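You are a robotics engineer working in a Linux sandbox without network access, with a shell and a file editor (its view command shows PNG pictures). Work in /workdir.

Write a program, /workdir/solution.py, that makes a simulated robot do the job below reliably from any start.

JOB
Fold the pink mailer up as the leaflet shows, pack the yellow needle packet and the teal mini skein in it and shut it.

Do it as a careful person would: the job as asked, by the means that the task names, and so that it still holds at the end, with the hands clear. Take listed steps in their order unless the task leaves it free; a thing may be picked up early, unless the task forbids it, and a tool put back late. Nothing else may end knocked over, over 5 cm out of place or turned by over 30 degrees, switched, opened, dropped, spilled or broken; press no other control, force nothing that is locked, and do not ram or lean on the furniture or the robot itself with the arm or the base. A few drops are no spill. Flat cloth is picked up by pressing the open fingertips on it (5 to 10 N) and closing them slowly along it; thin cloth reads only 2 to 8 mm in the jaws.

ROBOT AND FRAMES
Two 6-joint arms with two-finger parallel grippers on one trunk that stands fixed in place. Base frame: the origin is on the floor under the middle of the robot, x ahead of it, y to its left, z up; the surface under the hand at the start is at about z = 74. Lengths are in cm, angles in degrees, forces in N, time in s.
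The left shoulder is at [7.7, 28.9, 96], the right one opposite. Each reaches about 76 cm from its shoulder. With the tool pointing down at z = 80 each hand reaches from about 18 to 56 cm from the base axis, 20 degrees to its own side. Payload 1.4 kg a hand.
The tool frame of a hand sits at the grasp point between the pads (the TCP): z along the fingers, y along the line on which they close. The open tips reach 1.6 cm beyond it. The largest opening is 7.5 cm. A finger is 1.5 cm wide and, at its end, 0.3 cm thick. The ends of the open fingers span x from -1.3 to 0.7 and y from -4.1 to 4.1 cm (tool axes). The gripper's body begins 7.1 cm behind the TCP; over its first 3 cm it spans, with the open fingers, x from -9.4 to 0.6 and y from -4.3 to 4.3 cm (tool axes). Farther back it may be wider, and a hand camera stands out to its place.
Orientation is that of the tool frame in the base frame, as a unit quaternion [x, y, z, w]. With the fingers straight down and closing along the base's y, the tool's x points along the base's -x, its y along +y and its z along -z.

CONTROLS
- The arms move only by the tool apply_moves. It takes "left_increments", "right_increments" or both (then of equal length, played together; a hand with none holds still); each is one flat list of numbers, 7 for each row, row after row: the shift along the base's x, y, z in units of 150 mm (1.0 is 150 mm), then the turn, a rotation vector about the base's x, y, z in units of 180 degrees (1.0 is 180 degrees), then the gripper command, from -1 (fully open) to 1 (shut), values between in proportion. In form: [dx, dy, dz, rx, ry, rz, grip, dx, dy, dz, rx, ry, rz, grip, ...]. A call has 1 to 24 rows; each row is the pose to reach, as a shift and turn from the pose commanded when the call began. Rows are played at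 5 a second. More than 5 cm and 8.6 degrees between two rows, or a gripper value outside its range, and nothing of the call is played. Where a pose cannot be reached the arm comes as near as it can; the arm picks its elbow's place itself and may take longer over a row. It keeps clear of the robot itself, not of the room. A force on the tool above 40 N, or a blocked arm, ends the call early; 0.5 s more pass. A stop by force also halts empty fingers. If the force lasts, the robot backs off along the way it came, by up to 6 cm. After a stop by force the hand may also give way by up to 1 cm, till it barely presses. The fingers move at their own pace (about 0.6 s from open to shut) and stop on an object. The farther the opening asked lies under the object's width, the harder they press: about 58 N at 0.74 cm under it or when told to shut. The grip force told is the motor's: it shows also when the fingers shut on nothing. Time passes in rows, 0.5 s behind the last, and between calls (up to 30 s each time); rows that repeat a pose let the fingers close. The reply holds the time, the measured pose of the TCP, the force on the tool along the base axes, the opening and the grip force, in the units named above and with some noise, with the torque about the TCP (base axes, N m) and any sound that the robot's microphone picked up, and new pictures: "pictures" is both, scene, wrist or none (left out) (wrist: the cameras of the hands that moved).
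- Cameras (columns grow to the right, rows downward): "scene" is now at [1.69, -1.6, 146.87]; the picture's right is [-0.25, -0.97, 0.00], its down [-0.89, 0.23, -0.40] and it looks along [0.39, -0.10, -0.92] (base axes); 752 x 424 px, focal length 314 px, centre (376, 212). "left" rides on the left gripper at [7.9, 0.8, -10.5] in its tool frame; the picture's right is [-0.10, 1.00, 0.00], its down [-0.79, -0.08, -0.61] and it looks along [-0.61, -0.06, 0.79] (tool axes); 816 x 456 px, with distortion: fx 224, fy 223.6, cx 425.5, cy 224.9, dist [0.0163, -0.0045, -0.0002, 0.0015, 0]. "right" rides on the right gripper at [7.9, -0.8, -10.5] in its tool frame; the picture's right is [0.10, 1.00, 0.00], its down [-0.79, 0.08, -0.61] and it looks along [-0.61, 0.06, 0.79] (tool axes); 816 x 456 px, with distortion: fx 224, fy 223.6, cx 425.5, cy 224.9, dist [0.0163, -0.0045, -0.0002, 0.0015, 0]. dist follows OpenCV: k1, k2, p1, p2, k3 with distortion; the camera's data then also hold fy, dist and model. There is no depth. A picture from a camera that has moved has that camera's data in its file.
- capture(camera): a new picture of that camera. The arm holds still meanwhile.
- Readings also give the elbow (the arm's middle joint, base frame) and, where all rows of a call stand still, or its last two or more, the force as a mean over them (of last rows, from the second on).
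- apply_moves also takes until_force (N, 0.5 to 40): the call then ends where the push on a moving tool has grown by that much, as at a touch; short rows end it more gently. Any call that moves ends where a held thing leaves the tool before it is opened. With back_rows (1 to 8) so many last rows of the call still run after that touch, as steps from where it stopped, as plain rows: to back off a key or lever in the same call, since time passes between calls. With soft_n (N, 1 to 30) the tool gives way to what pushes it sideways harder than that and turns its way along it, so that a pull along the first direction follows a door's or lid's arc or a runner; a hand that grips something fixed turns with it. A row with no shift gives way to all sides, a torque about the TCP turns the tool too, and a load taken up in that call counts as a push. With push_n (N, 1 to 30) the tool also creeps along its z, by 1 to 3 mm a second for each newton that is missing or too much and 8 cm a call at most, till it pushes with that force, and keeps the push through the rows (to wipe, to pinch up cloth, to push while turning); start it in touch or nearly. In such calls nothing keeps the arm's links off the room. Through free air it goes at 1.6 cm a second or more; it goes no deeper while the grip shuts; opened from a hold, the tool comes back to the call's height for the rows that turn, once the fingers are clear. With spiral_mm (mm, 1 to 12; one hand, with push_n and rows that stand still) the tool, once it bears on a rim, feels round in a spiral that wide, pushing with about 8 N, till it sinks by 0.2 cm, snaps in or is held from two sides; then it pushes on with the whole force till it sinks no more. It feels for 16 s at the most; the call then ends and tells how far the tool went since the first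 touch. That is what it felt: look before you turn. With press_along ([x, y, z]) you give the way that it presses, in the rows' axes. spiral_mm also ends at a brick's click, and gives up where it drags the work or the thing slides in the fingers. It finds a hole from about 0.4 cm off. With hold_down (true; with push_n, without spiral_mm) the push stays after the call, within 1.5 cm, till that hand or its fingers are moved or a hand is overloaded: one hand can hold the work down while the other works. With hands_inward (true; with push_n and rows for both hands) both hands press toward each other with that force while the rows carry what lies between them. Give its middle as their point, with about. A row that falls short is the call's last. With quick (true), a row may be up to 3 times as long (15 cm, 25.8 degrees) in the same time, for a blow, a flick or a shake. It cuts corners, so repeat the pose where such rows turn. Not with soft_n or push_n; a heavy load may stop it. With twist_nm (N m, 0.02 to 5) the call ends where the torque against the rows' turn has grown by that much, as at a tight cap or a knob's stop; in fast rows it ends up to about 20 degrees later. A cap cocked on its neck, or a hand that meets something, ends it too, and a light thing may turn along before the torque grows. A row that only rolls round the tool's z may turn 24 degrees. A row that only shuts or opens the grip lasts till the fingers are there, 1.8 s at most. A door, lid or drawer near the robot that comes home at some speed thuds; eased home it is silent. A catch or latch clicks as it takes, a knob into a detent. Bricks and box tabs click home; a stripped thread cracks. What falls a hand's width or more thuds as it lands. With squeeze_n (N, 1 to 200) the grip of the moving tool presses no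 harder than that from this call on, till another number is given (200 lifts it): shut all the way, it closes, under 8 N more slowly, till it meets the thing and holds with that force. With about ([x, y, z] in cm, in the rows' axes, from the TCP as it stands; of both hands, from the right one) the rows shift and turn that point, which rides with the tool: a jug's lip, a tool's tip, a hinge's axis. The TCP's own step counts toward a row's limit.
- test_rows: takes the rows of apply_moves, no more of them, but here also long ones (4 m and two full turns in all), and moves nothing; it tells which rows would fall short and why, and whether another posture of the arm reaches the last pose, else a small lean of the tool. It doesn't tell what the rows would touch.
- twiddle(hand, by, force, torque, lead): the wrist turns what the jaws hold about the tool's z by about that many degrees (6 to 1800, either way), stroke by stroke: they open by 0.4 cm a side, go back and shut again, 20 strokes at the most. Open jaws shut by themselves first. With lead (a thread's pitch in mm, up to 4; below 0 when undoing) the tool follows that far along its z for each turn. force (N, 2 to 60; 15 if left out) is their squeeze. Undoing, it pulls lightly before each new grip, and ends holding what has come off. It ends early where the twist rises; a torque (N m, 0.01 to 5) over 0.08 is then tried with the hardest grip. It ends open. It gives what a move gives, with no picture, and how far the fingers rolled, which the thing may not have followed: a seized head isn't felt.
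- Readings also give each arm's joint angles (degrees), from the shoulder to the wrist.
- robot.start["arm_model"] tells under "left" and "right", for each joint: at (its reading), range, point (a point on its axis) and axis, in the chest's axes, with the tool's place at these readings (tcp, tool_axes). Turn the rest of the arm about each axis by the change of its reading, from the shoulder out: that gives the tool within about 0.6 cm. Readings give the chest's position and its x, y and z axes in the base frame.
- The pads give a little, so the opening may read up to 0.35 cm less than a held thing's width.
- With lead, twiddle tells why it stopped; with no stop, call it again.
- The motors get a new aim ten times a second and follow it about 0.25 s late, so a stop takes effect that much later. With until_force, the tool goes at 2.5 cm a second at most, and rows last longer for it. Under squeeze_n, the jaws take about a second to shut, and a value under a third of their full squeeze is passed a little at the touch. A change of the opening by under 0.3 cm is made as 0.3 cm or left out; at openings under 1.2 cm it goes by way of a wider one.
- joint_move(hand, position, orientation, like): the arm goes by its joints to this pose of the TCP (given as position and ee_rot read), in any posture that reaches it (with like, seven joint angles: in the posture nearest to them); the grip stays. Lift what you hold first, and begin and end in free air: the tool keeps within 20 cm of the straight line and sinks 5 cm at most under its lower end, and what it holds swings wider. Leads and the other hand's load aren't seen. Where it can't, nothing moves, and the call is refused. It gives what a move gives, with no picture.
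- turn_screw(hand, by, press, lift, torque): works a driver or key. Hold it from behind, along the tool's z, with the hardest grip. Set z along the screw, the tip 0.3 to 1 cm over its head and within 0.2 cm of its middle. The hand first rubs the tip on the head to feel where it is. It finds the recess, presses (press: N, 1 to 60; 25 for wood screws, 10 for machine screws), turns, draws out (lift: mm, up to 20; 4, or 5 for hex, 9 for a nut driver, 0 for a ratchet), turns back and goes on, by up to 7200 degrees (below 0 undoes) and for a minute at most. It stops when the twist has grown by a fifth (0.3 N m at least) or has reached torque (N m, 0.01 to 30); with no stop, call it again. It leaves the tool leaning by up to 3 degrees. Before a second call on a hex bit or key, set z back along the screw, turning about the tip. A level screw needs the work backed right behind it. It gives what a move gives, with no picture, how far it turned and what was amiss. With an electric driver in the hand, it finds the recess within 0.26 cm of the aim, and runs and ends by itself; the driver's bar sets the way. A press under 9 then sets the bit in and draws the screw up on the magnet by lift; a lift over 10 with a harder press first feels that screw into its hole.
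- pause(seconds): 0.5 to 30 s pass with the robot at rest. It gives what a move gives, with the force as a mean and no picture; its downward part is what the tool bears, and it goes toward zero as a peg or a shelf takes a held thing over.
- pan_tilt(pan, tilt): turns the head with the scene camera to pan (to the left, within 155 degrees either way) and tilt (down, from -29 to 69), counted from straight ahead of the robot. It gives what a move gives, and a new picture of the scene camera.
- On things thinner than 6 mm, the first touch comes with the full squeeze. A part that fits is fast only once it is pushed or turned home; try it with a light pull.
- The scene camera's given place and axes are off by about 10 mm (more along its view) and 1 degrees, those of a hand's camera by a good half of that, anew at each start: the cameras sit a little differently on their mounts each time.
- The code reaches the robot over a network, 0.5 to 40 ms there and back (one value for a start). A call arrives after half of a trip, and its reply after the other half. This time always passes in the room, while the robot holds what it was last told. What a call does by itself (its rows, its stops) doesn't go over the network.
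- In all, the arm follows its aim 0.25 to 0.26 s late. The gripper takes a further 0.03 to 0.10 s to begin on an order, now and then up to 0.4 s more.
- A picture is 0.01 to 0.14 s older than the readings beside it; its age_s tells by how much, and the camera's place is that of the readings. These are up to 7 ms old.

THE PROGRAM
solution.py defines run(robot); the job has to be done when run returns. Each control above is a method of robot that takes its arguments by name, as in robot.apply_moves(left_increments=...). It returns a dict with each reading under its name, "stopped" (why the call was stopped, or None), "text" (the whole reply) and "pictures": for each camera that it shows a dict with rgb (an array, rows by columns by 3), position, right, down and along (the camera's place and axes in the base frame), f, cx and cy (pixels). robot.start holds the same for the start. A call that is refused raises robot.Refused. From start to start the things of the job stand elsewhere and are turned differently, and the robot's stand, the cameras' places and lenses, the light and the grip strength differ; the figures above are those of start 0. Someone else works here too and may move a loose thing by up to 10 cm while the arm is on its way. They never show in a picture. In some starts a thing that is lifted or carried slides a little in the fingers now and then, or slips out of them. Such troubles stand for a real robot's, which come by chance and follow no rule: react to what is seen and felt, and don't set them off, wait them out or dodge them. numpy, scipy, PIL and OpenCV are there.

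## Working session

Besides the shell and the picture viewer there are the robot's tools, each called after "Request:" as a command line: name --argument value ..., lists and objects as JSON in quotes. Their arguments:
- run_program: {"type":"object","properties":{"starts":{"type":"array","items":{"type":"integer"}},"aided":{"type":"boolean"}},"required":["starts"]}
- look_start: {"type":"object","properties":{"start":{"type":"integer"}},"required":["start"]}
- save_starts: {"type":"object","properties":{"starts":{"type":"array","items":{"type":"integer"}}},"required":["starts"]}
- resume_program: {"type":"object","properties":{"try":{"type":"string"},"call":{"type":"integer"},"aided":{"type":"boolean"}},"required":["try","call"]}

Start 0 reads:
time_s: 0.0
left_position: [32.07, 10.09, 95.21]
left_ee_rot: [0.004, 1.0, 0.0, 0.005]
left_force: [-0.2, 0.0, 0.2]
left_wrist_torque: [0.01, 0.02, -0.04]
left_grip_width: 7.5
left_gripper_force: 0.1
left_joint angles: [33.4, 19.9, 0.0, 87.3, 72.2, 90.4, 32.9]
left_elbow: [15.19, 23.9, 120.8]
right_position: [28.02, -18.2, 102.66]
right_ee_rot: [-0.004, 1.0, 0.004, 0.002]
right_force: [-0.3, 0.5, -0.9]
right_wrist_torque: [0.01, 0.03, 0.0]
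right_grip_width: 7.5
right_gripper_force: 0.0
right_joint angles: [23.9, 4.3, 0.0, 89.5, 85.8, 89.6, 23.5]
right_elbow: [9.6, -28.38, 122.3]
chest position: [-0.0, -0.0, 96.0]
chest axes: [[1.0, -0.0004, 0.0], [0.0004, 1.0, 0.0], [0.0, 0.0, 1.0]]
head pan, tilt: [-14.3, 66.5]
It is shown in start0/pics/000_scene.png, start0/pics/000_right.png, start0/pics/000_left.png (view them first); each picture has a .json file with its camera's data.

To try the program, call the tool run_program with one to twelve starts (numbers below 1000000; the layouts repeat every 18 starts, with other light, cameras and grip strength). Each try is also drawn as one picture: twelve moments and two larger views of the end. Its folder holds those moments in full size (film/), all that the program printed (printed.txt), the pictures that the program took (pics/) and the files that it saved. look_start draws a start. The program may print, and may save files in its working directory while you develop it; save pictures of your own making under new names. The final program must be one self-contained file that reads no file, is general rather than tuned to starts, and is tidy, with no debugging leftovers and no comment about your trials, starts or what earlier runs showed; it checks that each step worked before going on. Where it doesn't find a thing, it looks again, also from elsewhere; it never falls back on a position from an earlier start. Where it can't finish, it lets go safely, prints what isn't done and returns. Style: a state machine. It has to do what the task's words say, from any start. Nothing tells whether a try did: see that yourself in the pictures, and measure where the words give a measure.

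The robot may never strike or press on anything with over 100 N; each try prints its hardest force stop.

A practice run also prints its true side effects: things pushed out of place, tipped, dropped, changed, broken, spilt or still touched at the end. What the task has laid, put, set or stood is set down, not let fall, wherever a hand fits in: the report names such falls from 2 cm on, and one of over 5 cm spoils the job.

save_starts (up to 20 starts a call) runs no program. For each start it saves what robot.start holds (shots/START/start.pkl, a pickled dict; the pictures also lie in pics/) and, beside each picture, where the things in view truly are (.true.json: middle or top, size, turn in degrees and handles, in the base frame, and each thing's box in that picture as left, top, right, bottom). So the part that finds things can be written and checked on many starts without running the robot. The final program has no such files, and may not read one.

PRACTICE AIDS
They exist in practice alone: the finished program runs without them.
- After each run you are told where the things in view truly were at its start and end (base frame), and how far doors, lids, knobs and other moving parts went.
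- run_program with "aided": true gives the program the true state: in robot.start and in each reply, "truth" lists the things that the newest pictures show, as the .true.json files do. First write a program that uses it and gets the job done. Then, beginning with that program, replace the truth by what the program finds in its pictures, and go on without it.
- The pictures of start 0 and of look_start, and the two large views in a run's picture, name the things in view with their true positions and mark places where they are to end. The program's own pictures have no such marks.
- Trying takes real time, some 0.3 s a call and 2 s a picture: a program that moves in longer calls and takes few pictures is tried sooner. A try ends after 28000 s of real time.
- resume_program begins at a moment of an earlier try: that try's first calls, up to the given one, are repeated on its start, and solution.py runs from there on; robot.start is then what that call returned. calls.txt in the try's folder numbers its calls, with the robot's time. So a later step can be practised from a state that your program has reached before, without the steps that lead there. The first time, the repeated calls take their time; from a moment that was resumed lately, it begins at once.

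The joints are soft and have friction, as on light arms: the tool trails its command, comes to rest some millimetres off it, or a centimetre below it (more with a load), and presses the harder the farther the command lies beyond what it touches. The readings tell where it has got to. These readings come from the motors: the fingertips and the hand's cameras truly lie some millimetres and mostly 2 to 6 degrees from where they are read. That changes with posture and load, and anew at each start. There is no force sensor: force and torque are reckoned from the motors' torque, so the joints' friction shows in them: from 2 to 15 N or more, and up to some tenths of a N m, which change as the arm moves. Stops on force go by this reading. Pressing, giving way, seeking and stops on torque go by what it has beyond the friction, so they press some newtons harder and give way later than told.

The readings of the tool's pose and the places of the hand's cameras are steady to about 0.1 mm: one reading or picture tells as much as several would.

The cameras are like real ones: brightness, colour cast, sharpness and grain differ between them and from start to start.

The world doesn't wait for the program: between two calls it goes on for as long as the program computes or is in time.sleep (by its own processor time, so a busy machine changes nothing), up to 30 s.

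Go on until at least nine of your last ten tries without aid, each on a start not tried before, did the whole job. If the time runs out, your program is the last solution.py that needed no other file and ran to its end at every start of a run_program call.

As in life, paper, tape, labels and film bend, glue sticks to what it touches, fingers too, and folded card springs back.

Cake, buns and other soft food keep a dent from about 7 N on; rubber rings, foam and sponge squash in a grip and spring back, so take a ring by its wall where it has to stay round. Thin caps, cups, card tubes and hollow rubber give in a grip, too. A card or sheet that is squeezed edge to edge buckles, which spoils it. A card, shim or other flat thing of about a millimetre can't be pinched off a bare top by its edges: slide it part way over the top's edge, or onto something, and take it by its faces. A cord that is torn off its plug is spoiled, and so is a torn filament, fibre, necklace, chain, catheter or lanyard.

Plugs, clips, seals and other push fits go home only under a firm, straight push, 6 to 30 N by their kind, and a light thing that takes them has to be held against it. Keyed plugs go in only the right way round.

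```bash
cd /workdir; ls -laR . | head -50; for f in start0/pics/*.json; do echo $f; cat $f; echo; done; nproc; free -g; python3 -c "import cv2, scipy, numpy; print(cv2.__version__, scipy.__version__, numpy.__version__)"
```

```text
.:
total 16
drwxr-xr-x  4 agent agent 4096 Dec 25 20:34 .
drwxr-xr-x 22 root  root  4096 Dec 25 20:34 ..
drwxr-xr-x  2 agent agent 4096 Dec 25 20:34 pics
drwxr-xr-x  3 agent agent 4096 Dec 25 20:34 start0

./pics:
total 8
drwxr-xr-x 2 agent agent 4096 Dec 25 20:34 .
drwxr-xr-x 4 agent agent 4096 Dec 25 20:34 ..

./start0:
total 12
drwxr-xr-x 3 agent agent 4096 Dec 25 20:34 .
drwxr-xr-x 4 agent agent 4096 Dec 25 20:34 ..
drwxr-xr-x 2 agent agent 4096 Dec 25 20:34 pics

./start0/pics:
total 1228
drwxr-xr-x 2 agent agent   4096 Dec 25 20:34 .
drwxr-xr-x 3 agent agent   4096 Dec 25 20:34 ..
-rw-r--r-- 1 agent agent    275 Jan  1  1970 000_left.json
-rw-r--r-- 1 agent agent 406553 Jan  1  1970 000_left.png
-rw-r--r-- 1 agent agent    276 Jan  1  1970 000_right.json
-rw-r--r-- 1 agent agent 394571 Jan  1  1970 000_right.png
-rw-r--r-- 1 agent agent    194 Jan  1  1970 000_scene.json
-rw-r--r-- 1 agent agent 428952 Jan  1  1970 000_scene.png
start0/pics/000_left.json
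{"position": [24.06, 10.95, 105.61], "right": [0.1044, 0.9945, 0.0014], "down": [0.7797, -0.0827, 0.6208], "along": [0.6175, -0.0638, -0.784], "f": 224.0, "cx": 425.5, "cy": 224.9, "fy": 223.6, "dist": [0.0163, -0.0045, -0.0002, 0.0015, 0], "model": "radial", "age_s": 0.022}
start0/pics/000_right.json
{"position": [20.05, -19.13, 113.04], "right": [-0.1056, 0.9944, 0.0087], "down": [0.7841, 0.0778, 0.6158], "along": [0.6116, 0.0719, -0.7879], "f": 224.0, "cx": 425.5, "cy": 224.9, "fy": 223.6, "dist": [0.0163, -0.0045, -0.0002, 0.0015, 0], "model": "radial", "age_s": 0.042}
start0/pics/000_scene.json
{"position": [1.69, -1.6, 146.87], "right": [-0.2466, -0.9691, 0.0], "down": [-0.8886, 0.2261, -0.3992], "along": [0.3869, -0.0984, -0.9169], "f": 313.8, "cx": 376.0, "cy": 212.0, "age_s": 0.05}
2
               total        used        free      shared  buff/cache   available
Mem:               3           0           3           0           0           3
Swap:              0           0           0
4.12.0 1.16.1 2.3.5
```

View /workdir/start0/pics/000_scene.png

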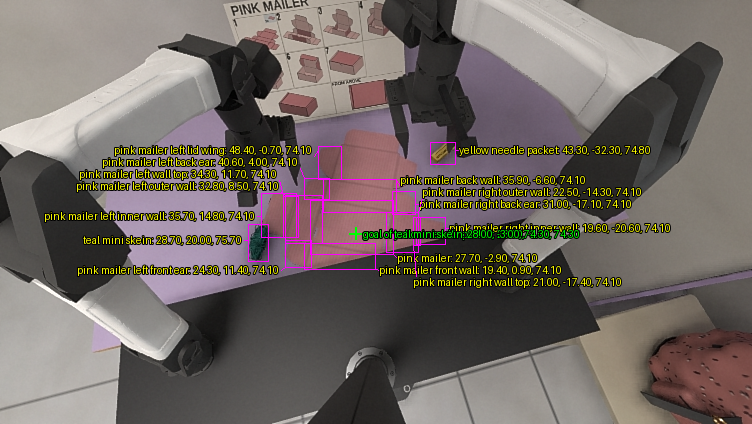

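View /workdir/start0/pics/000_right.png

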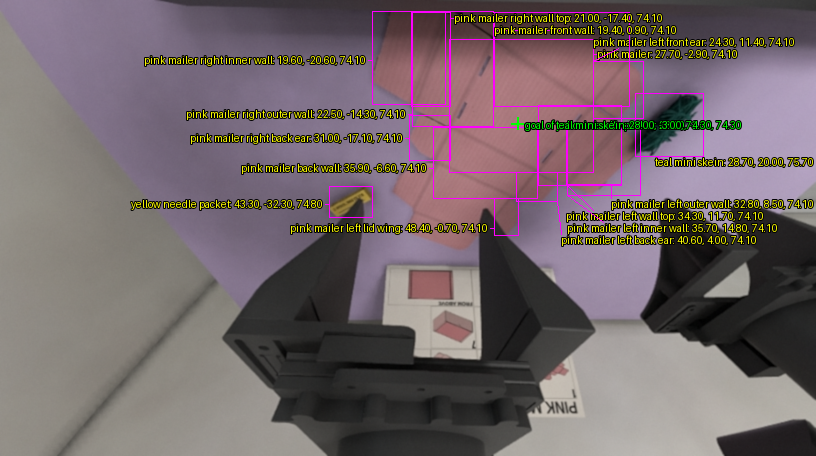

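View /workdir/start0/pics/000_left.png

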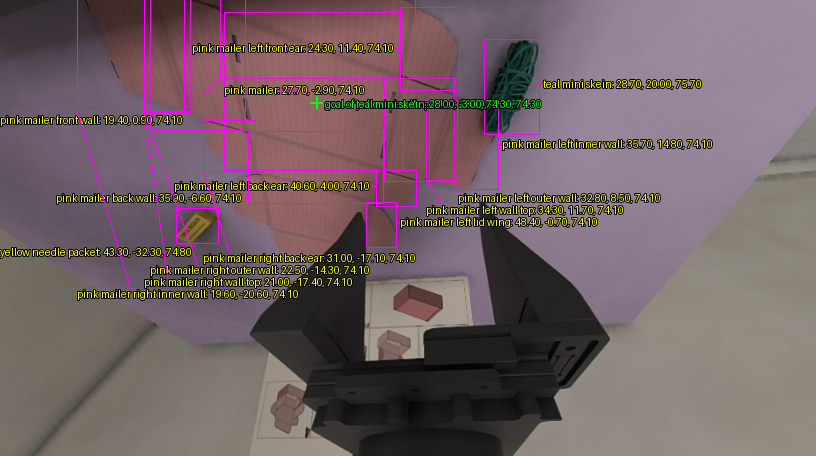

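Request:
save_starts --starts '[0,1,2,3,4,5,6,7,8,9,10,11,12,13,14,15,16,17]'

```text
shots/0: start.pkl, pics/000_scene.true.json, pics/000_right.true.json, pics/000_left.true.json
shots/1: start.pkl, pics/000_scene.true.json, pics/000_right.true.json, pics/000_left.true.json
shots/2: start.pkl, pics/000_scene.true.json, pics/000_right.true.json, pics/000_left.true.json
shots/3: start.pkl, pics/000_scene.true.json, pics/000_right.true.json, pics/000_left.true.json
shots/4: start.pkl, pics/000_scene.true.json, pics/000_right.true.json, pics/000_left.true.json
shots/5: start.pkl, pics/000_scene.true.json, pics/000_right.true.json, pics/000_left.true.json
shots/6: start.pkl, pics/000_scene.true.json, pics/000_right.true.json, pics/000_left.true.json
shots/7: start.pkl, pics/000_scene.true.json, pics/000_right.true.json, pics/000_left.true.json
shots/8: start.pkl, pics/000_scene.true.json, pics/000_right.true.json, pics/000_left.true.json
shots/9: start.pkl, pics/000_scene.true.json, pics/000_right.true.json, pics/000_left.true.json
shots/10: start.pkl, pics/000_scene.true.json, pics/000_right.true.json, pics/000_left.true.json
shots/11: start.pkl, pics/000_scene.true.json, pics/000_right.true.json, pics/000_left.true.json
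shots/12: start.pkl, pics/000_scene.true.json, pics/000_right.true.json, pics/000_left.true.json
shots/13: start.pkl, pics/000_scene.true.json, pics/000_right.true.json, pics/000_left.true.json
shots/14: start.pkl, pics/000_scene.true.json, pics/000_right.true.json, pics/000_left.true.json
shots/15: start.pkl, pics/000_scene.true.json, pics/000_right.true.json, pics/000_left.true.json
shots/16: start.pkl, pics/000_scene.true.json, pics/000_right.true.json, pics/000_left.true.json
shots/17: start.pkl, pics/000_scene.true.json, pics/000_right.true.json, pics/000_left.true.json
```

```bash
cd /workdir; ls -R shots/0; cat shots/0/pics/000_scene.true.json; echo; python3 -c "
import pickle
d=pickle.load(open('shots/0/start.pkl','rb'))
for k,v in d.items():
    if k=='pictures':
        for kk,vv in v.items(): print(kk,{a:(b.shape if hasattr(b,'shape') else b) for a,b in vv.items()})
    else: print(k, v)
"
```

```text
shots/0:
pics
start.pkl

shots/0/pics:
000_left.json
000_left.png
000_left.true.json
000_right.json
000_right.png
000_right.true.json
000_scene.json
000_scene.png
000_scene.true.json
{"time_s": 0.0, "things": [{"name": "pink mailer", "centre": [27.7, -2.9, 74.1], "size": [18.6, 11.8, 0.3], "yaw": -114.0, "tilt": 0, "foot_top_z": [74.0, 74.3], "box": [310, 200, 393, 254]}, {"name": "yellow needle packet", "centre": [43.3, -32.3, 74.8], "size": [8.5, 2.4, 1.7], "yaw": 119.0, "tilt": 0, "foot_top_z": [74.0, 75.7], "box": [430, 142, 455, 164]}, {"name": "pink mailer inside", "top": [28.0, -3.0, 74.3], "size": [14.2, 9.1], "yaw": -114.0}, {"name": "teal mini skein", "centre": [28.7, 20.0, 75.7], "size": [8.8, 3.5, 3.6], "yaw": -19.0, "tilt": 22, "foot_top_z": [73.2, 78.2], "box": [248, 224, 268, 261]}, {"name": "pink mailer left outer wall", "centre": [32.8, 8.5, 74.1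], "moves": "turns", "axis": [0.91, -0.41, 0.0], "pivot": [31.5, 5.6, 74.1], "now": -0.0, "shut_open": [90.0, 0.0], "box": [285, 195, 322, 243]}, {"name": "pink mailer left wall top", "centre": [34.3, 11.7, 74.1], "moves": "turns", "axis": [0.91, -0.41, 0.0], "pivot": [34.1, 11.3, 74.1], "now": -0.0, "shut_open": [90.0, 0.0], "box": [283, 196, 298, 237]}, {"name": "pink mailer left inner wall", "centre": [35.7, 14.8, 74.1], "handles": [[36.6, 16.9, 74.1]], "moves": "turns", "axis": [0.91, -0.41, 0.0], "pivot": [34.4, 12.0, 74.1], "now": -0.0, "shut_open": [90.0, 0.0], "box": [261, 193, 296, 237]}, {"name": "pink mailer left front ear", "centre": [24.3, 11.4, 74.1], "handles": [[25.6, 13.1, 74.1]], "moves": "turns", "axis": [0.91, -0.41, 0.0], "pivot": [23.1, 9.1, 74.1], "now": -0.0, "shut_open": [90.0, 0.0], "box": [285, 240, 311, 267]}, {"name": "pink mailer left back ear", "centre": [40.6, 4.0, 74.1], "handles": [[41.1, 6.1, 74.1]], "moves": "turns", "axis": [0.91, -0.41, 0.0], "pivot": [39.7, 1.5, 74.1], "now": 0.0, "shut_open": [90.0, 0.0], "box": [304, 178, 329, 199]}, {"name": "pink mailer front wall", "centre": [19.4, 0.9, 74.1], "moves": "turns", "axis": [0.41, 0.91, 0.0], "pivot": [22.3, -0.4, 74.1], "now": 0.0, "shut_open": [90.0, 0.0], "box": [304, 243, 375, 269]}, {"name": "pink mailer back wall", "centre": [35.9, -6.6, 74.1], "moves": "turns", "axis": [-0.41, -0.91, 0.0], "pivot": [33.0, -5.3, 74.1], "now": -0.0, "shut_open": [90.0, 0.0], "box": [323, 179, 396, 212]}, {"name": "pink mailer right back ear", "centre": [31.0, -17.1, 74.1], "handles": [[29.7, -18.9, 74.1]], "moves": "turns", "axis": [-0.91, 0.41, 0.0], "pivot": [32.2, -14.8, 74.1], "now": 0.0, "shut_open": [90.0, 0.0], "box": [392, 191, 415, 214]}, {"name": "pink mailer left lid wing", "centre":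 [48.4, -0.7, 74.1], "handles": [[50.4, 0.8, 74.1]], "moves": "turns", "axis": [0.91, -0.41, 0.0], "pivot": [47.2, -2.8, 74.1], "now": 0.0, "shut_open": [90.0, 0.0], "box": [318, 146, 341, 179]}, {"name": "pink mailer right outer wall", "centre": [22.5, -14.3, 74.1], "moves": "turns", "axis": [-0.91, 0.41, 0.0], "pivot": [23.8, -11.4, 74.1], "now": -0.0, "shut_open": [90.0, 0.0], "box": [386, 212, 418, 252]}, {"name": "pink mailer right wall top", "centre": [21.0, -17.4, 74.1], "moves": "turns", "axis": [-0.91, 0.41, 0.0], "pivot": [21.2, -17.1, 74.1], "now": 0.0, "shut_open": [90.0, 0.0], "box": [413, 217, 420, 245]}, {"name": "pink mailer right inner wall", "centre": [19.6, -20.6, 74.1], "handles": [[18.7, -22.7, 74.1]], "moves": "turns", "axis": [-0.91, 0.41, 0.0], "pivot": [20.9, -17.7, 74.1], "now": 0.0, "shut_open": [90.0, 0.0], "box": [416, 217, 445, 244]}]}
stopped None
text time_s: 0.0
left_position: [32.07, 10.09, 95.21]
left_ee_rot: [0.004, 1.0, 0.0, 0.005]
left_force: [-0.2, 0.0, 0.2]
left_wrist_torque: [0.01, 0.02, -0.04]
left_grip_width: 7.5
left_gripper_force: 0.1
left_joint angles: [33.4, 19.9, 0.0, 87.3, 72.2, 90.4, 32.9]
left_elbow: [15.19, 23.9, 120.8]
right_position: [28.02, -18.2, 102.66]
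right_ee_rot: [-0.004, 1.0, 0.004, 0.002]
right_force: [-0.3, 0.5, -0.9]
right_wrist_torque: [0.01, 0.03, 0.0]
right_grip_width: 7.5
right_gripper_force: 0.0
right_joint angles: [23.9, 4.3, 0.0, 89.5, 85.8, 89.6, 23.5]
right_elbow: [9.6, -28.38, 122.3]
chest position: [-0.0, -0.0, 96.0]
chest axes: [[1.0, -0.0004, 0.0], [0.0004, 1.0, 0.0], [0.0, 0.0, 1.0]]
head pan, tilt: [-14.3, 66.5]
time_s 0.0
left_position [32.07, 10.09, 95.21]
left_ee_rot [0.004, 1.0, 0.0, 0.005]
left_force [-0.2, 0.0, 0.2]
left_wrist_torque [0.01, 0.02, -0.04]
left_grip_width 7.5
left_gripper_force 0.1
left_joint angles [33.4, 19.9, 0.0, 87.3, 72.2, 90.4, 32.9]
left_elbow [15.19, 23.9, 120.8]
right_position [28.02, -18.2, 102.66]
right_ee_rot [-0.004, 1.0, 0.004, 0.002]
right_force [-0.3, 0.5, -0.9]
right_wrist_torque [0.01, 0.03, 0.0]
right_grip_width 7.5
right_gripper_force 0.0
right_joint angles [23.9, 4.3, 0.0, 89.5, 85.8, 89.6, 23.5]
right_elbow [9.6, -28.38, 122.3]
chest position [-0.0, -0.0, 96.0]
chest axes [[1.0, -0.0004, 0.0], [0.0004, 1.0, 0.0], [0.0, 0.0, 1.0]]
head pan, tilt [-14.3, 66.5]
scene {'position': (3,), 'right': (3,), 'down': (3,), 'along': (3,), 'f': 313.8, 'cx': 376.0, 'cy': 212.0, 'age_s': 0.05, 'rgb': (424, 752, 3)}
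right {'position': (3,), 'right': (3,), 'down': (3,), 'along': (3,), 'f': 224.0, 'cx': 425.5, 'cy': 224.9, 'fy': 223.6, 'dist': (5,), 'model': 'radial', 'age_s': 0.042, 'rgb': (456, 816, 3)}
left {'position': (3,), 'right': (3,), 'down': (3,), 'along': (3,), 'f': 224.0, 'cx': 425.5, 'cy': 224.9, 'fy': 223.6, 'dist': (5,), 'model': 'radial', 'age_s': 0.022, 'rgb': (456, 816, 3)}
arm_model {'left': {'at': [33.37, 19.94, 0.0, 87.34, 72.2, 90.37, 32.92], 'range': [[-148.0, 173.0], [-88.0, 118.0], [0.0, 0.0], [2.0, 175.0], [-88.0, 88.0], [2.0, 178.0], [-118.0, 118.0]], 'point': [[6.0, 30.0, -4.09], [7.67, 28.9, 0.0], [7.67, 28.9, 0.0], [15.19, 23.95, 24.82], [36.21, 10.1, 23.27], [39.57, 7.89, 15.91], [36.31, 10.07, 12.34]], 'axis': [[0.0, 0.0, -1.0], [0.55, 0.8352, 0.0], [0.0, 0.0, 0.0], [0.55, 0.8352, 0.0], [0.55, 0.8352, 0.0], [0.8351, -0.55, 0.0091], [-0.0112, -0.0004, 0.9999]], 'slides': [False, False, False, False, False, False, False], 'tcp': [32.06, 10.11, -0.81], 'tool_axes': [[-0.9999, 0.0078, -0.0112], [0.0078, 1.0, 0.0005], [0.0112, 0.0004, -0.9999]]}, 'right': {'at': [23.91, 4.26, 0.0, 89.5, 85.85, 89.59, 23.49], 'range': [[-148.0, 173.0], [-88.0, 118.0], [0.0, 0.0], [2.0, 175.0], [-88.0, 88.0], [2.0, 178.0], [-118.0, 118.0]], 'point': [[6.0, -30.0, -4.09], [7.83, -29.19, 0.0], [7.83, -29.19, 0.0], [9.62, -28.39, 26.33], [32.33, -18.32, 30.71], [35.99, -16.71, 23.33], [32.39, -18.27, 19.78]], 'axis': [[0.0, 0.0, 1.0], [-0.4053, 0.9142, 0.0], [0.0, 0.0, 0.0], [-0.4053, 0.9142, 0.0], [-0.4053, 0.9142, 0.0], [-0.9142, -0.4053, -0.0068], [0.0034, 0.0092, -1.0]], 'slides': [False, False, False, False, False, False, False], 'tcp': [28.03, -18.19, 6.66], 'tool_axes': [[-1.0, -0.0073, -0.0034], [-0.0073, 0.9999, 0.0092], [0.0034, 0.0092, -1.0]]}}
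```

```bash
cd /workdir; mkdir -p v; python3 -c "
import cv2, numpy as np
ims=[cv2.imread(f'shots/{i}/pics/000_scene.png') for i in range(18)]
for i,im in enumerate(ims): cv2.putText(im,str(i),(10,30),0,1,(0,0,255),2)
for k in range(3):
    s=ims[6*k:6*k+6]
    cv2.imwrite(f'v/scenes{k}.png',np.vstack([np.hstack(s[0:2]),np.hstack(s[2:4]),np.hstack(s[4:6])]))
"
```

```text
(no output)
```

View /workdir/v/scenes0.png

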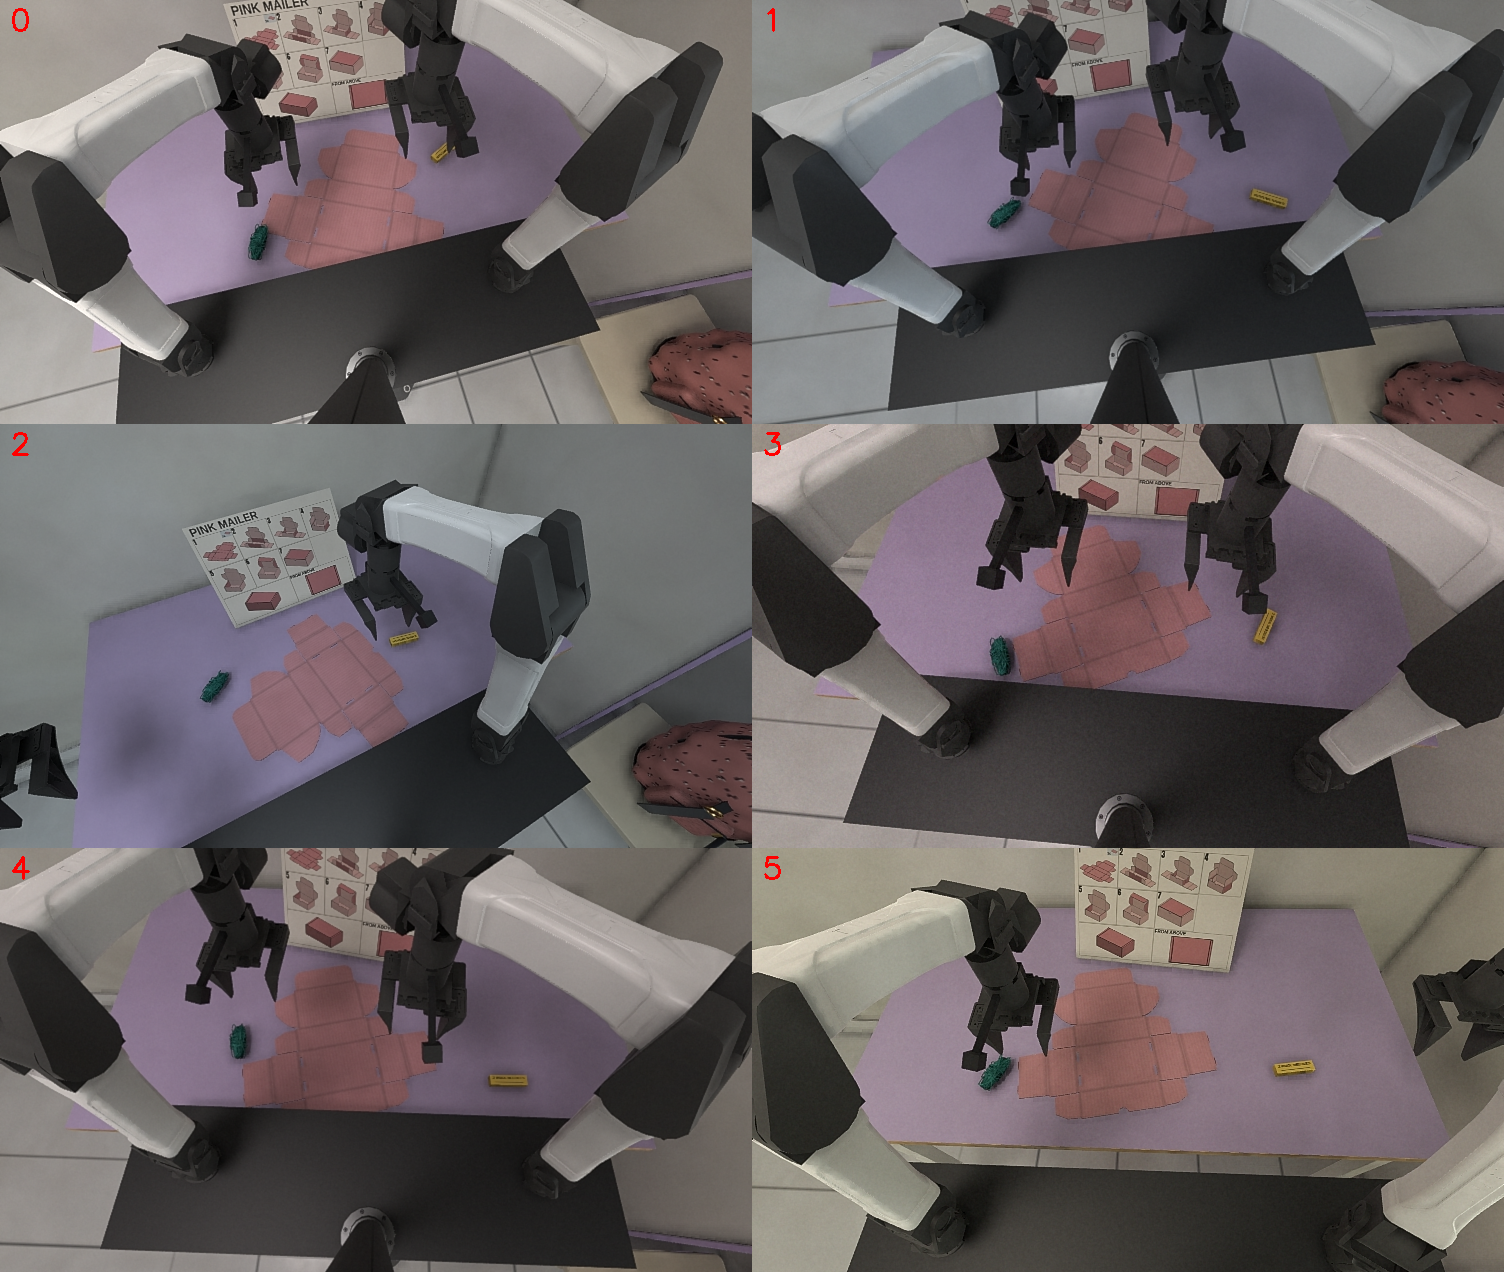

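View /workdir/v/scenes1.png

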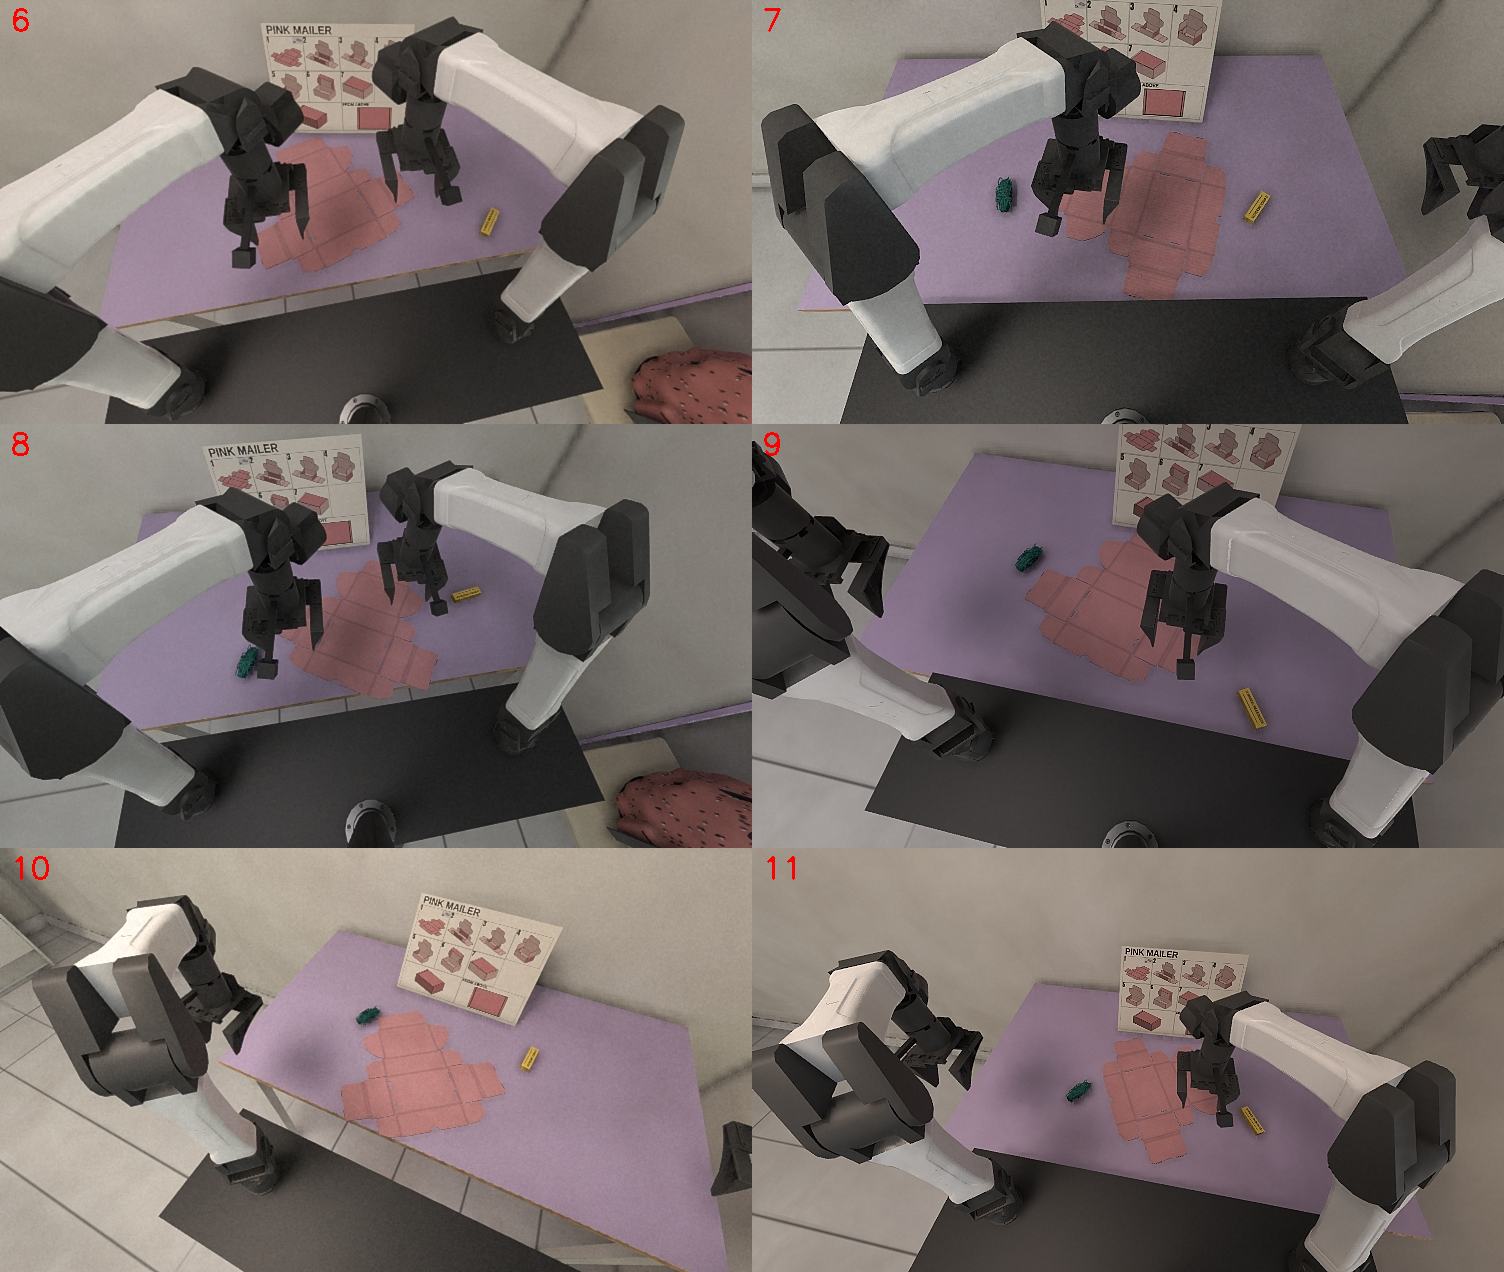

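View /workdir/v/scenes2.png

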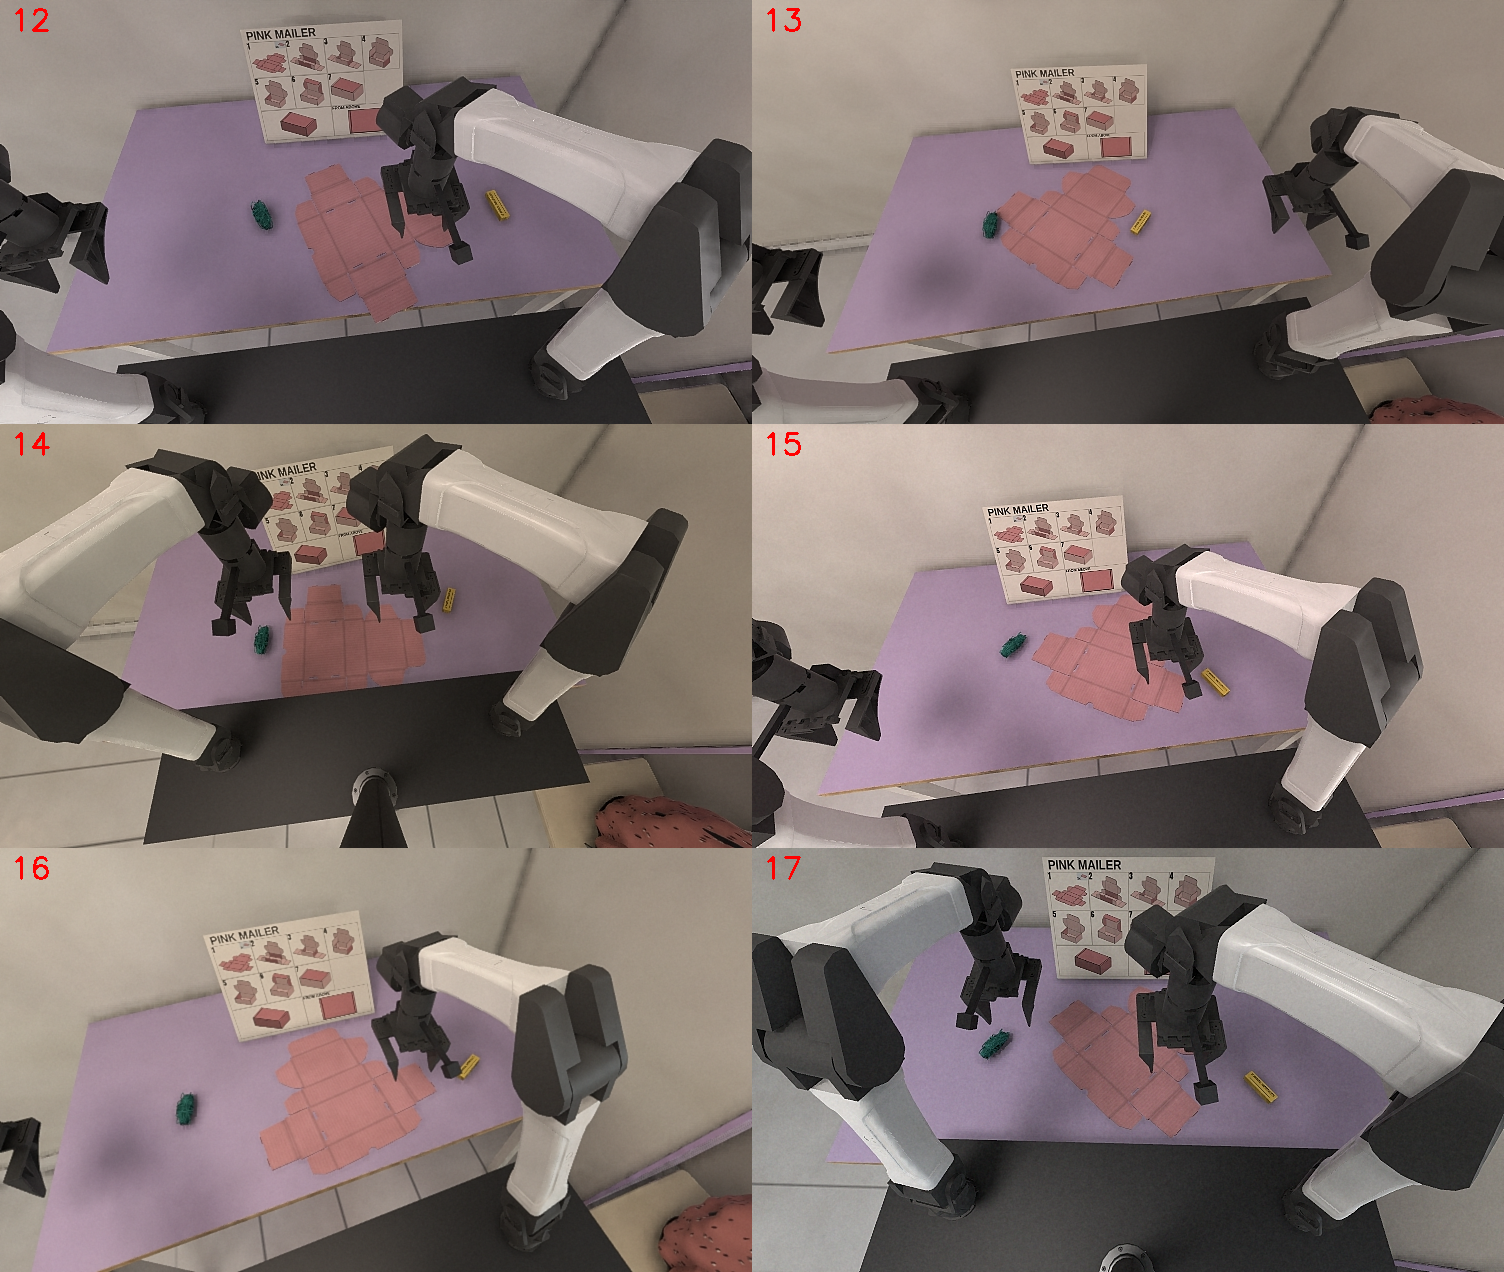

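```bash
cd /workdir; cat > tab.py <<'E'
import json, numpy as np, pickle
allp={}
for i in range(18):
    th={}
    for c in ['scene','left','right']:
        try:
            for t in json.load(open(f'shots/{i}/pics/000_{c}.true.json'))['things']: th[t['name']]=t
        except Exception as e: print(e)
    d=pickle.load(open(f'shots/{i}/start.pkl','rb'))
    m=th['pink mailer']
    print(i,'mailer',m['centre'],m['size'],m['yaw'],'| pk',[th.get('yellow needle packet',{}).get(k) for k in('centre','size','yaw')],'| sk',[th.get('teal mini skein',{}).get(k) for k in('centre','size','yaw','tilt')], 'L',d['left_position'],'R',d['right_position'], d['chest position'], np.round(d['scene']['position'],1), d['scene']['f'], d['scene']['rgb'].shape, d['left']['f'], d['left']['rgb'].shape)
    a=np.radians(m['yaw']); R=np.array([[np.cos(a),-np.sin(a),0],[np.sin(a),np.cos(a),0],[0,0,1]])
    for n,t in th.items():
        if 'pivot' in t:
            f=lambda p:(R.T@(np.array(p)-m['centre']))
            allp.setdefault(n,[]).append(np.r_[f(t['centre']),f(t['pivot']),R.T@t['axis'],f(t['handles'][0]) if 'handles' in t else [0,0,0],t['shut_open']])
        elif n not in ('pink mailer','yellow needle packet','teal mini skein') and i<2: print(t)
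np.set_printoptions(precision=2,suppress=True,linewidth=200)
for n,v in allp.items():
    v=np.array(v); print(n.ljust(30),len(v),v.mean(0), v.std(0).max().round(2))
E
python3 tab.py
```

```text
Traceback (most recent call last):
  File "/workdir/tab.py", line 11, in <module>
    print(i,'mailer',m['centre'],m['size'],m['yaw'],'| pk',[th.get('yellow needle packet',{}).get(k) for k in('centre','size','yaw')],'| sk',[th.get('teal mini skein',{}).get(k) for k in('centre','size','yaw','tilt')], 'L',d['left_position'],'R',d['right_position'], d['chest position'], np.round(d['scene']['position'],1), d['scene']['f'], d['scene']['rgb'].shape, d['left']['f'], d['left']['rgb'].shape)
                                                                                                                                                                                                                                                                                                         ~^^^^^^^^^
KeyError: 'scene'
```

```bash
cd /workdir; sed -i "s/    m=th\['pink mailer'\]/    m=th['pink mailer']; d.update(d['pictures']); d.setdefault('left',d['scene'])/" tab.py; python3 tab.py
```

```text
0 mailer [27.7, -2.9, 74.1] [18.6, 11.8, 0.3] -114.0 | pk [[43.3, -32.3, 74.8], [8.5, 2.4, 1.7], 119.0] | sk [[28.7, 20.0, 75.7], [8.8, 3.5, 3.6], -19.0, 22] L [32.07, 10.09, 95.21] R [28.02, -18.2, 102.66] [-0.0, -0.0, 96.0] [  1.7  -1.6 146.9] 313.8 (424, 752, 3) 224.0 (456, 816, 3)
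{'name': 'pink mailer inside', 'top': [28.0, -3.0, 74.3], 'size': [14.2, 9.1], 'yaw': -114.0}
1 mailer [26.3, -0.5, 74.1] [18.6, 11.8, 0.3] -117.0 | pk [[25.5, -37.2, 74.8], [8.5, 2.4, 1.7], 64.0] | sk [[29.9, 27.1, 75.7], [8.8, 3.5, 3.6], -49.0, 22] L [31.15, 12.35, 95.17] R [30.09, -14.55, 101.09] [0.01, -0.01, 96.0] [  1.2  -0.7 146.4] 316.5 (424, 752, 3) 224.0 (456, 816, 3)
{'name': 'pink mailer inside', 'top': [26.7, -0.7, 74.3], 'size': [14.2, 9.1], 'yaw': -117.0}
2 mailer [41.0, -11.4, 74.1] [18.6, 11.8, 0.3] 11.0 | pk [[42.4, -32.3, 74.8], [8.5, 2.4, 1.7], 80.0] | sk [[51.5, 20.5, 75.7], [8.8, 3.5, 3.6], -47.0, 22] L [28.98, 41.86, 95.12] R [33.01, -21.74, 98.64] [-0.0, -0.01, 96.0] [  2.5  -3.4 148.1] 288.9 (424, 752, 3) 224.0 (456, 816, 3)
3 mailer [33.8, 5.9, 74.1] [18.6, 11.8, 0.3] -65.0 | pk [[36.6, -28.6, 74.8], [8.5, 2.4, 1.7], 156.0] | sk [[24.3, 29.6, 75.7], [8.8, 3.5, 3.6], 22.0, 22] L [29.61, 15.4, 100.73] R [30.98, -12.32, 99.58] [-0.02, -0.02, 95.99] [  1.8   0.6 146.8] 341.2 (424, 752, 3) 224.0 (456, 816, 3)
4 mailer [29.6, 8.3, 74.1] [18.6, 11.8, 0.3] -76.0 | pk [[27.3, -31.0, 74.8], [8.5, 2.4, 1.7], -89.0] | sk [[34.8, 32.9, 75.7], [8.8, 3.5, 3.6], 11.0, 22] L [33.37, 21.52, 98.87] R [26.64, -7.11, 100.2] [0.0, 0.0, 95.98] [  1.8   0.2 146.8] 328.3 (424, 752, 3) 224.0 (456, 816, 3)
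5 mailer [42.8, 6.5, 74.1] [18.6, 11.8, 0.3] -79.0 | pk [[42.2, -33.4, 74.8], [8.5, 2.4, 1.7], -81.0] | sk [[39.0, 33.6, 75.7], [8.8, 3.5, 3.6], -26.0, 22] L [33.69, 20.92, 95.16] R [34.73, -49.9, 95.15] [0.01, -0.01, 96.0] [  2.6   0.3 147.4] 352.5 (424, 752, 3) 224.0 (456, 816, 3)
6 mailer [42.3, -0.2, 74.1] [18.6, 11.8, 0.3] -72.0 | pk [[32.3, -41.0, 74.8], [8.5, 2.4, 1.7], -42.0] | sk [[47.6, 26.1, 75.7], [8.8, 3.5, 3.6], -33.0, 22] L [25.92, 8.79, 100.87] R [29.46, -15.73, 101.67] [0.0, -0.0, 96.01] [  2.4  -1.4 147.4] 297.9 (424, 752, 3) 224.0 (456, 816, 3)
7 mailer [40.5, -11.2, 74.1] [18.6, 11.8, 0.3] -17.0 | pk [[40.0, -31.7, 74.8], [8.5, 2.4, 1.7], 141.0] | sk [[43.9, 28.1, 75.7], [8.8, 3.5, 3.6], 6.0, 22] L [27.02, 5.21, 98.3] R [28.4, -56.83, 95.35] [0.02, 0.01, 96.02] [ 2.400e+00 -1.000e-01  1.473e+02] 343.9 (424, 752, 3) 224.0 (456, 816, 3)
8 mailer [37.1, -2.2, 74.1] [18.6, 11.8, 0.3] -121.0 | pk [[47.2, -37.4, 74.8], [8.5, 2.4, 1.7], 99.0] | sk [[35.7, 25.6, 75.7], [8.8, 3.5, 3.6], -24.0, 22] L [26.03, 8.8, 99.22] R [35.87, -16.08, 95.32] [0.0, -0.0, 96.01] [  2.3  -1.2 147.3] 296.1 (424, 752, 3) 224.0 (456, 816, 3)
9 mailer [40.9, 14.4, 74.1] [18.6, 11.8, 0.3] -106.0 | pk [[25.2, -20.4, 74.8], [8.5, 2.4, 1.7], -150.0] | sk [[53.7, 39.8, 75.7], [8.8, 3.5, 3.6], -22.0, 22] L [20.45, 51.67, 100.18] R [27.42, -1.47, 95.21] [0.01, -0.03, 95.99] [  2.1   1.4 147.2] 333.3 (424, 752, 3) 224.0 (456, 816, 3)
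10 mailer [44.5, 8.6, 74.1] [18.6, 11.8, 0.3] -55.0 | pk [[67.4, -16.7, 74.8], [8.5, 2.4, 1.7], 169.0] | sk [[62.2, 34.1, 75.7], [8.8, 3.5, 3.6], -27.0, 22] L [23.14, 49.03, 99.13] R [35.93, -47.62, 95.04] [0.0, 0.02, 96.0] [  2.6   3.4 148.2] 295.5 (424, 752, 3) 224.0 (456, 816, 3)
11 mailer [45.9, 5.2, 74.1] [18.6, 11.8, 0.3] -154.0 | pk [[40.9, -27.5, 74.8], [8.5, 2.4, 1.7], -150.0] | sk [[41.2, 26.1, 75.7], [8.8, 3.5, 3.6], -36.0, 22] L [24.86, 47.28, 100.72] R [32.28, -8.56, 95.34] [0.01, -0.02, 95.99] [  3.4   1.5 148.4] 262.6 (424, 752, 3) 224.0 (456, 816, 3)
12 mailer [43.4, 0.4, 74.1] [18.6, 11.8, 0.3] -160.0 | pk [[46.4, -37.1, 74.8], [8.5, 2.4, 1.7], 10.0] | sk [[50.6, 23.7, 75.7], [8.8, 3.5, 3.6], 23.0, 22] L [26.8, 45.0, 98.91] R [30.48, -13.39, 97.41] [-0.0, 0.0, 96.02] [  3.1  -0.9 147.9] 330.3 (424, 752, 3) 224.0 (456, 816, 3)
13 mailer [46.7, 12.5, 74.1] [18.6, 11.8, 0.3] -131.0 | pk [[47.0, -12.0, 74.8], [8.5, 2.4, 1.7], -40.0] | sk [[52.3, 33.0, 75.7], [8.8, 3.5, 3.6], -1.0, 22] L [21.76, 50.93, 100.03] R [29.32, -41.16, 95.01] [-0.01, -0.01, 96.0] [  3.1  -1.1 148. ] 270.3 (424, 752, 3) 224.0 (456, 816, 3)
14 mailer [32.1, 10.7, 74.1] [18.6, 11.8, 0.3] 178.0 | pk [[44.0, -29.4, 74.8], [8.5, 2.4, 1.7], -24.0] | sk [[36.5, 28.6, 75.7], [8.8, 3.5, 3.6], -5.0, 22] L [28.9, 16.88, 100.83] R [26.06, -8.22, 102.0] [-0.01, 0.0, 96.0] [  2.   -0.8 147. ] 257.6 (424, 752, 3) 224.0 (456, 816, 3)
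15 mailer [46.5, -0.2, 74.1] [18.6, 11.8, 0.3] -119.0 | pk [[37.9, -28.8, 74.8], [8.5, 2.4, 1.7], -152.0] | sk [[57.7, 27.2, 75.7], [8.8, 3.5, 3.6], -41.0, 22] L [26.26, 46.14, 95.21] R [31.05, -12.32, 95.22] [-0.01, 0.0, 96.0] [  3.6  -1.  148.5] 295.0 (424, 752, 3) 224.0 (456, 816, 3)
16 mailer [44.3, -10.8, 74.1] [18.6, 11.8, 0.3] -82.0 | pk [[45.7, -45.0, 74.8], [8.5, 2.4, 1.7], -60.0] | sk [[58.7, 28.5, 75.7], [8.8, 3.5, 3.6], -9.0, 22] L [36.64, 46.51, 95.05] R [37.23, -23.36, 95.17] [-0.02, 0.0, 96.0] [  3.4  -2.8 148.8] 331.1 (424, 752, 3) 224.0 (456, 816, 3)
17 mailer [39.5, 3.2, 74.1] [18.6, 11.8, 0.3] -134.0 | pk [[32.9, -31.3, 74.8], [8.5, 2.4, 1.7], -143.0] | sk [[43.0, 35.7, 75.7], [8.8, 3.5, 3.6], -33.0, 22] L [37.6, 24.16, 95.3] R [26.15, -7.76, 100.25] [0.01, -0.01, 96.01] [  2.3   0.2 147.2] 315.4 (424, 752, 3) 224.0 (456, 816, 3)
pink mailer left outer wall    15 [-12.5    0.02   0.    -9.33   0.     0.     0.     1.     0.     0.     0.     0.    90.     0.  ] 0.07
pink mailer left wall top      12 [-15.99   0.02   0.   -15.62   0.03   0.     0.     1.     0.     0.     0.     0.    90.     0.  ] 0.08
pink mailer left inner wall    11 [-19.41   0.02   0.   -16.33   0.03   0.     0.     1.     0.   -21.75   0.01   0.    90.     0.  ] 0.12
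pink mailer left front ear     16 [-11.62  -8.91   0.    -8.99  -9.13   0.     0.     1.     0.   -13.7   -8.52   0.    90.     0.  ] 0.08
pink mailer left back ear      14 [-11.62   8.92   0.    -8.98   9.13   0.     0.     1.     0.   -13.69   8.54   0.    90.     0.  ] 0.08
pink mailer front wall         16 [-0.02 -9.03  0.   -0.01 -5.9   0.   -1.    0.    0.    0.    0.    0.   90.    0.  ] 0.05
pink mailer back wall          16 [ 0.02  9.06  0.    0.    5.9   0.    1.   -0.    0.    0.    0.    0.   90.    0.  ] 0.06
pink mailer right back ear     13 [11.63  8.89  0.    9.01  9.1   0.   -0.   -1.    0.   13.71  8.5   0.   90.    0.  ] 0.09
pink mailer left lid wing      10 [-10.55  18.02   0.    -8.2   17.8    0.     0.     1.     0.   -12.77  19.24   0.    90.     0.  ] 0.12
pink mailer right outer wall   15 [12.5  -0.02  0.    9.33 -0.02  0.   -0.   -1.    0.    0.    0.    0.   90.    0.  ] 0.05
pink mailer right wall top     14 [15.97 -0.04  0.   15.63 -0.04  0.   -0.   -1.    0.    0.    0.    0.   90.    0.  ] 0.09
pink mailer right inner wall   13 [19.41 -0.04  0.   16.32 -0.04  0.   -0.   -1.    0.   21.73 -0.05  0.   90.    0.  ] 0.11
pink mailer right lid wing     9 [10.56 18.    0.    8.24 17.76  0.   -0.   -1.    0.   12.85 19.19  0.   90.    0.  ] 0.12
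pink mailer right front ear    13 [11.59 -8.95  0.    8.97 -9.14  0.   -0.   -1.    0.   13.66 -8.55  0.   90.    0.  ] 0.06
pink mailer tuck flap          5 [-0.03 26.45  0.   -0.06 23.64  0.    1.   -0.    0.   -0.05 28.44  0.   90.    0.  ] 0.16
pink mailer lid                8 [ 0.05 17.94  0.    0.01 12.21  0.    1.   -0.    0.    0.    0.    0.   90.    0.  ] 0.12
```

```bash
cd /workdir; python3 -c "
import cv2, numpy as np
im=cv2.imread('shots/5/pics/000_scene.png')
a=cv2.resize(im[0:130,310:510],None,fx=6,fy=6,interpolation=cv2.INTER_CUBIC)
cv2.imwrite('v/a.png',a)
"
```

```text
(no output)
```

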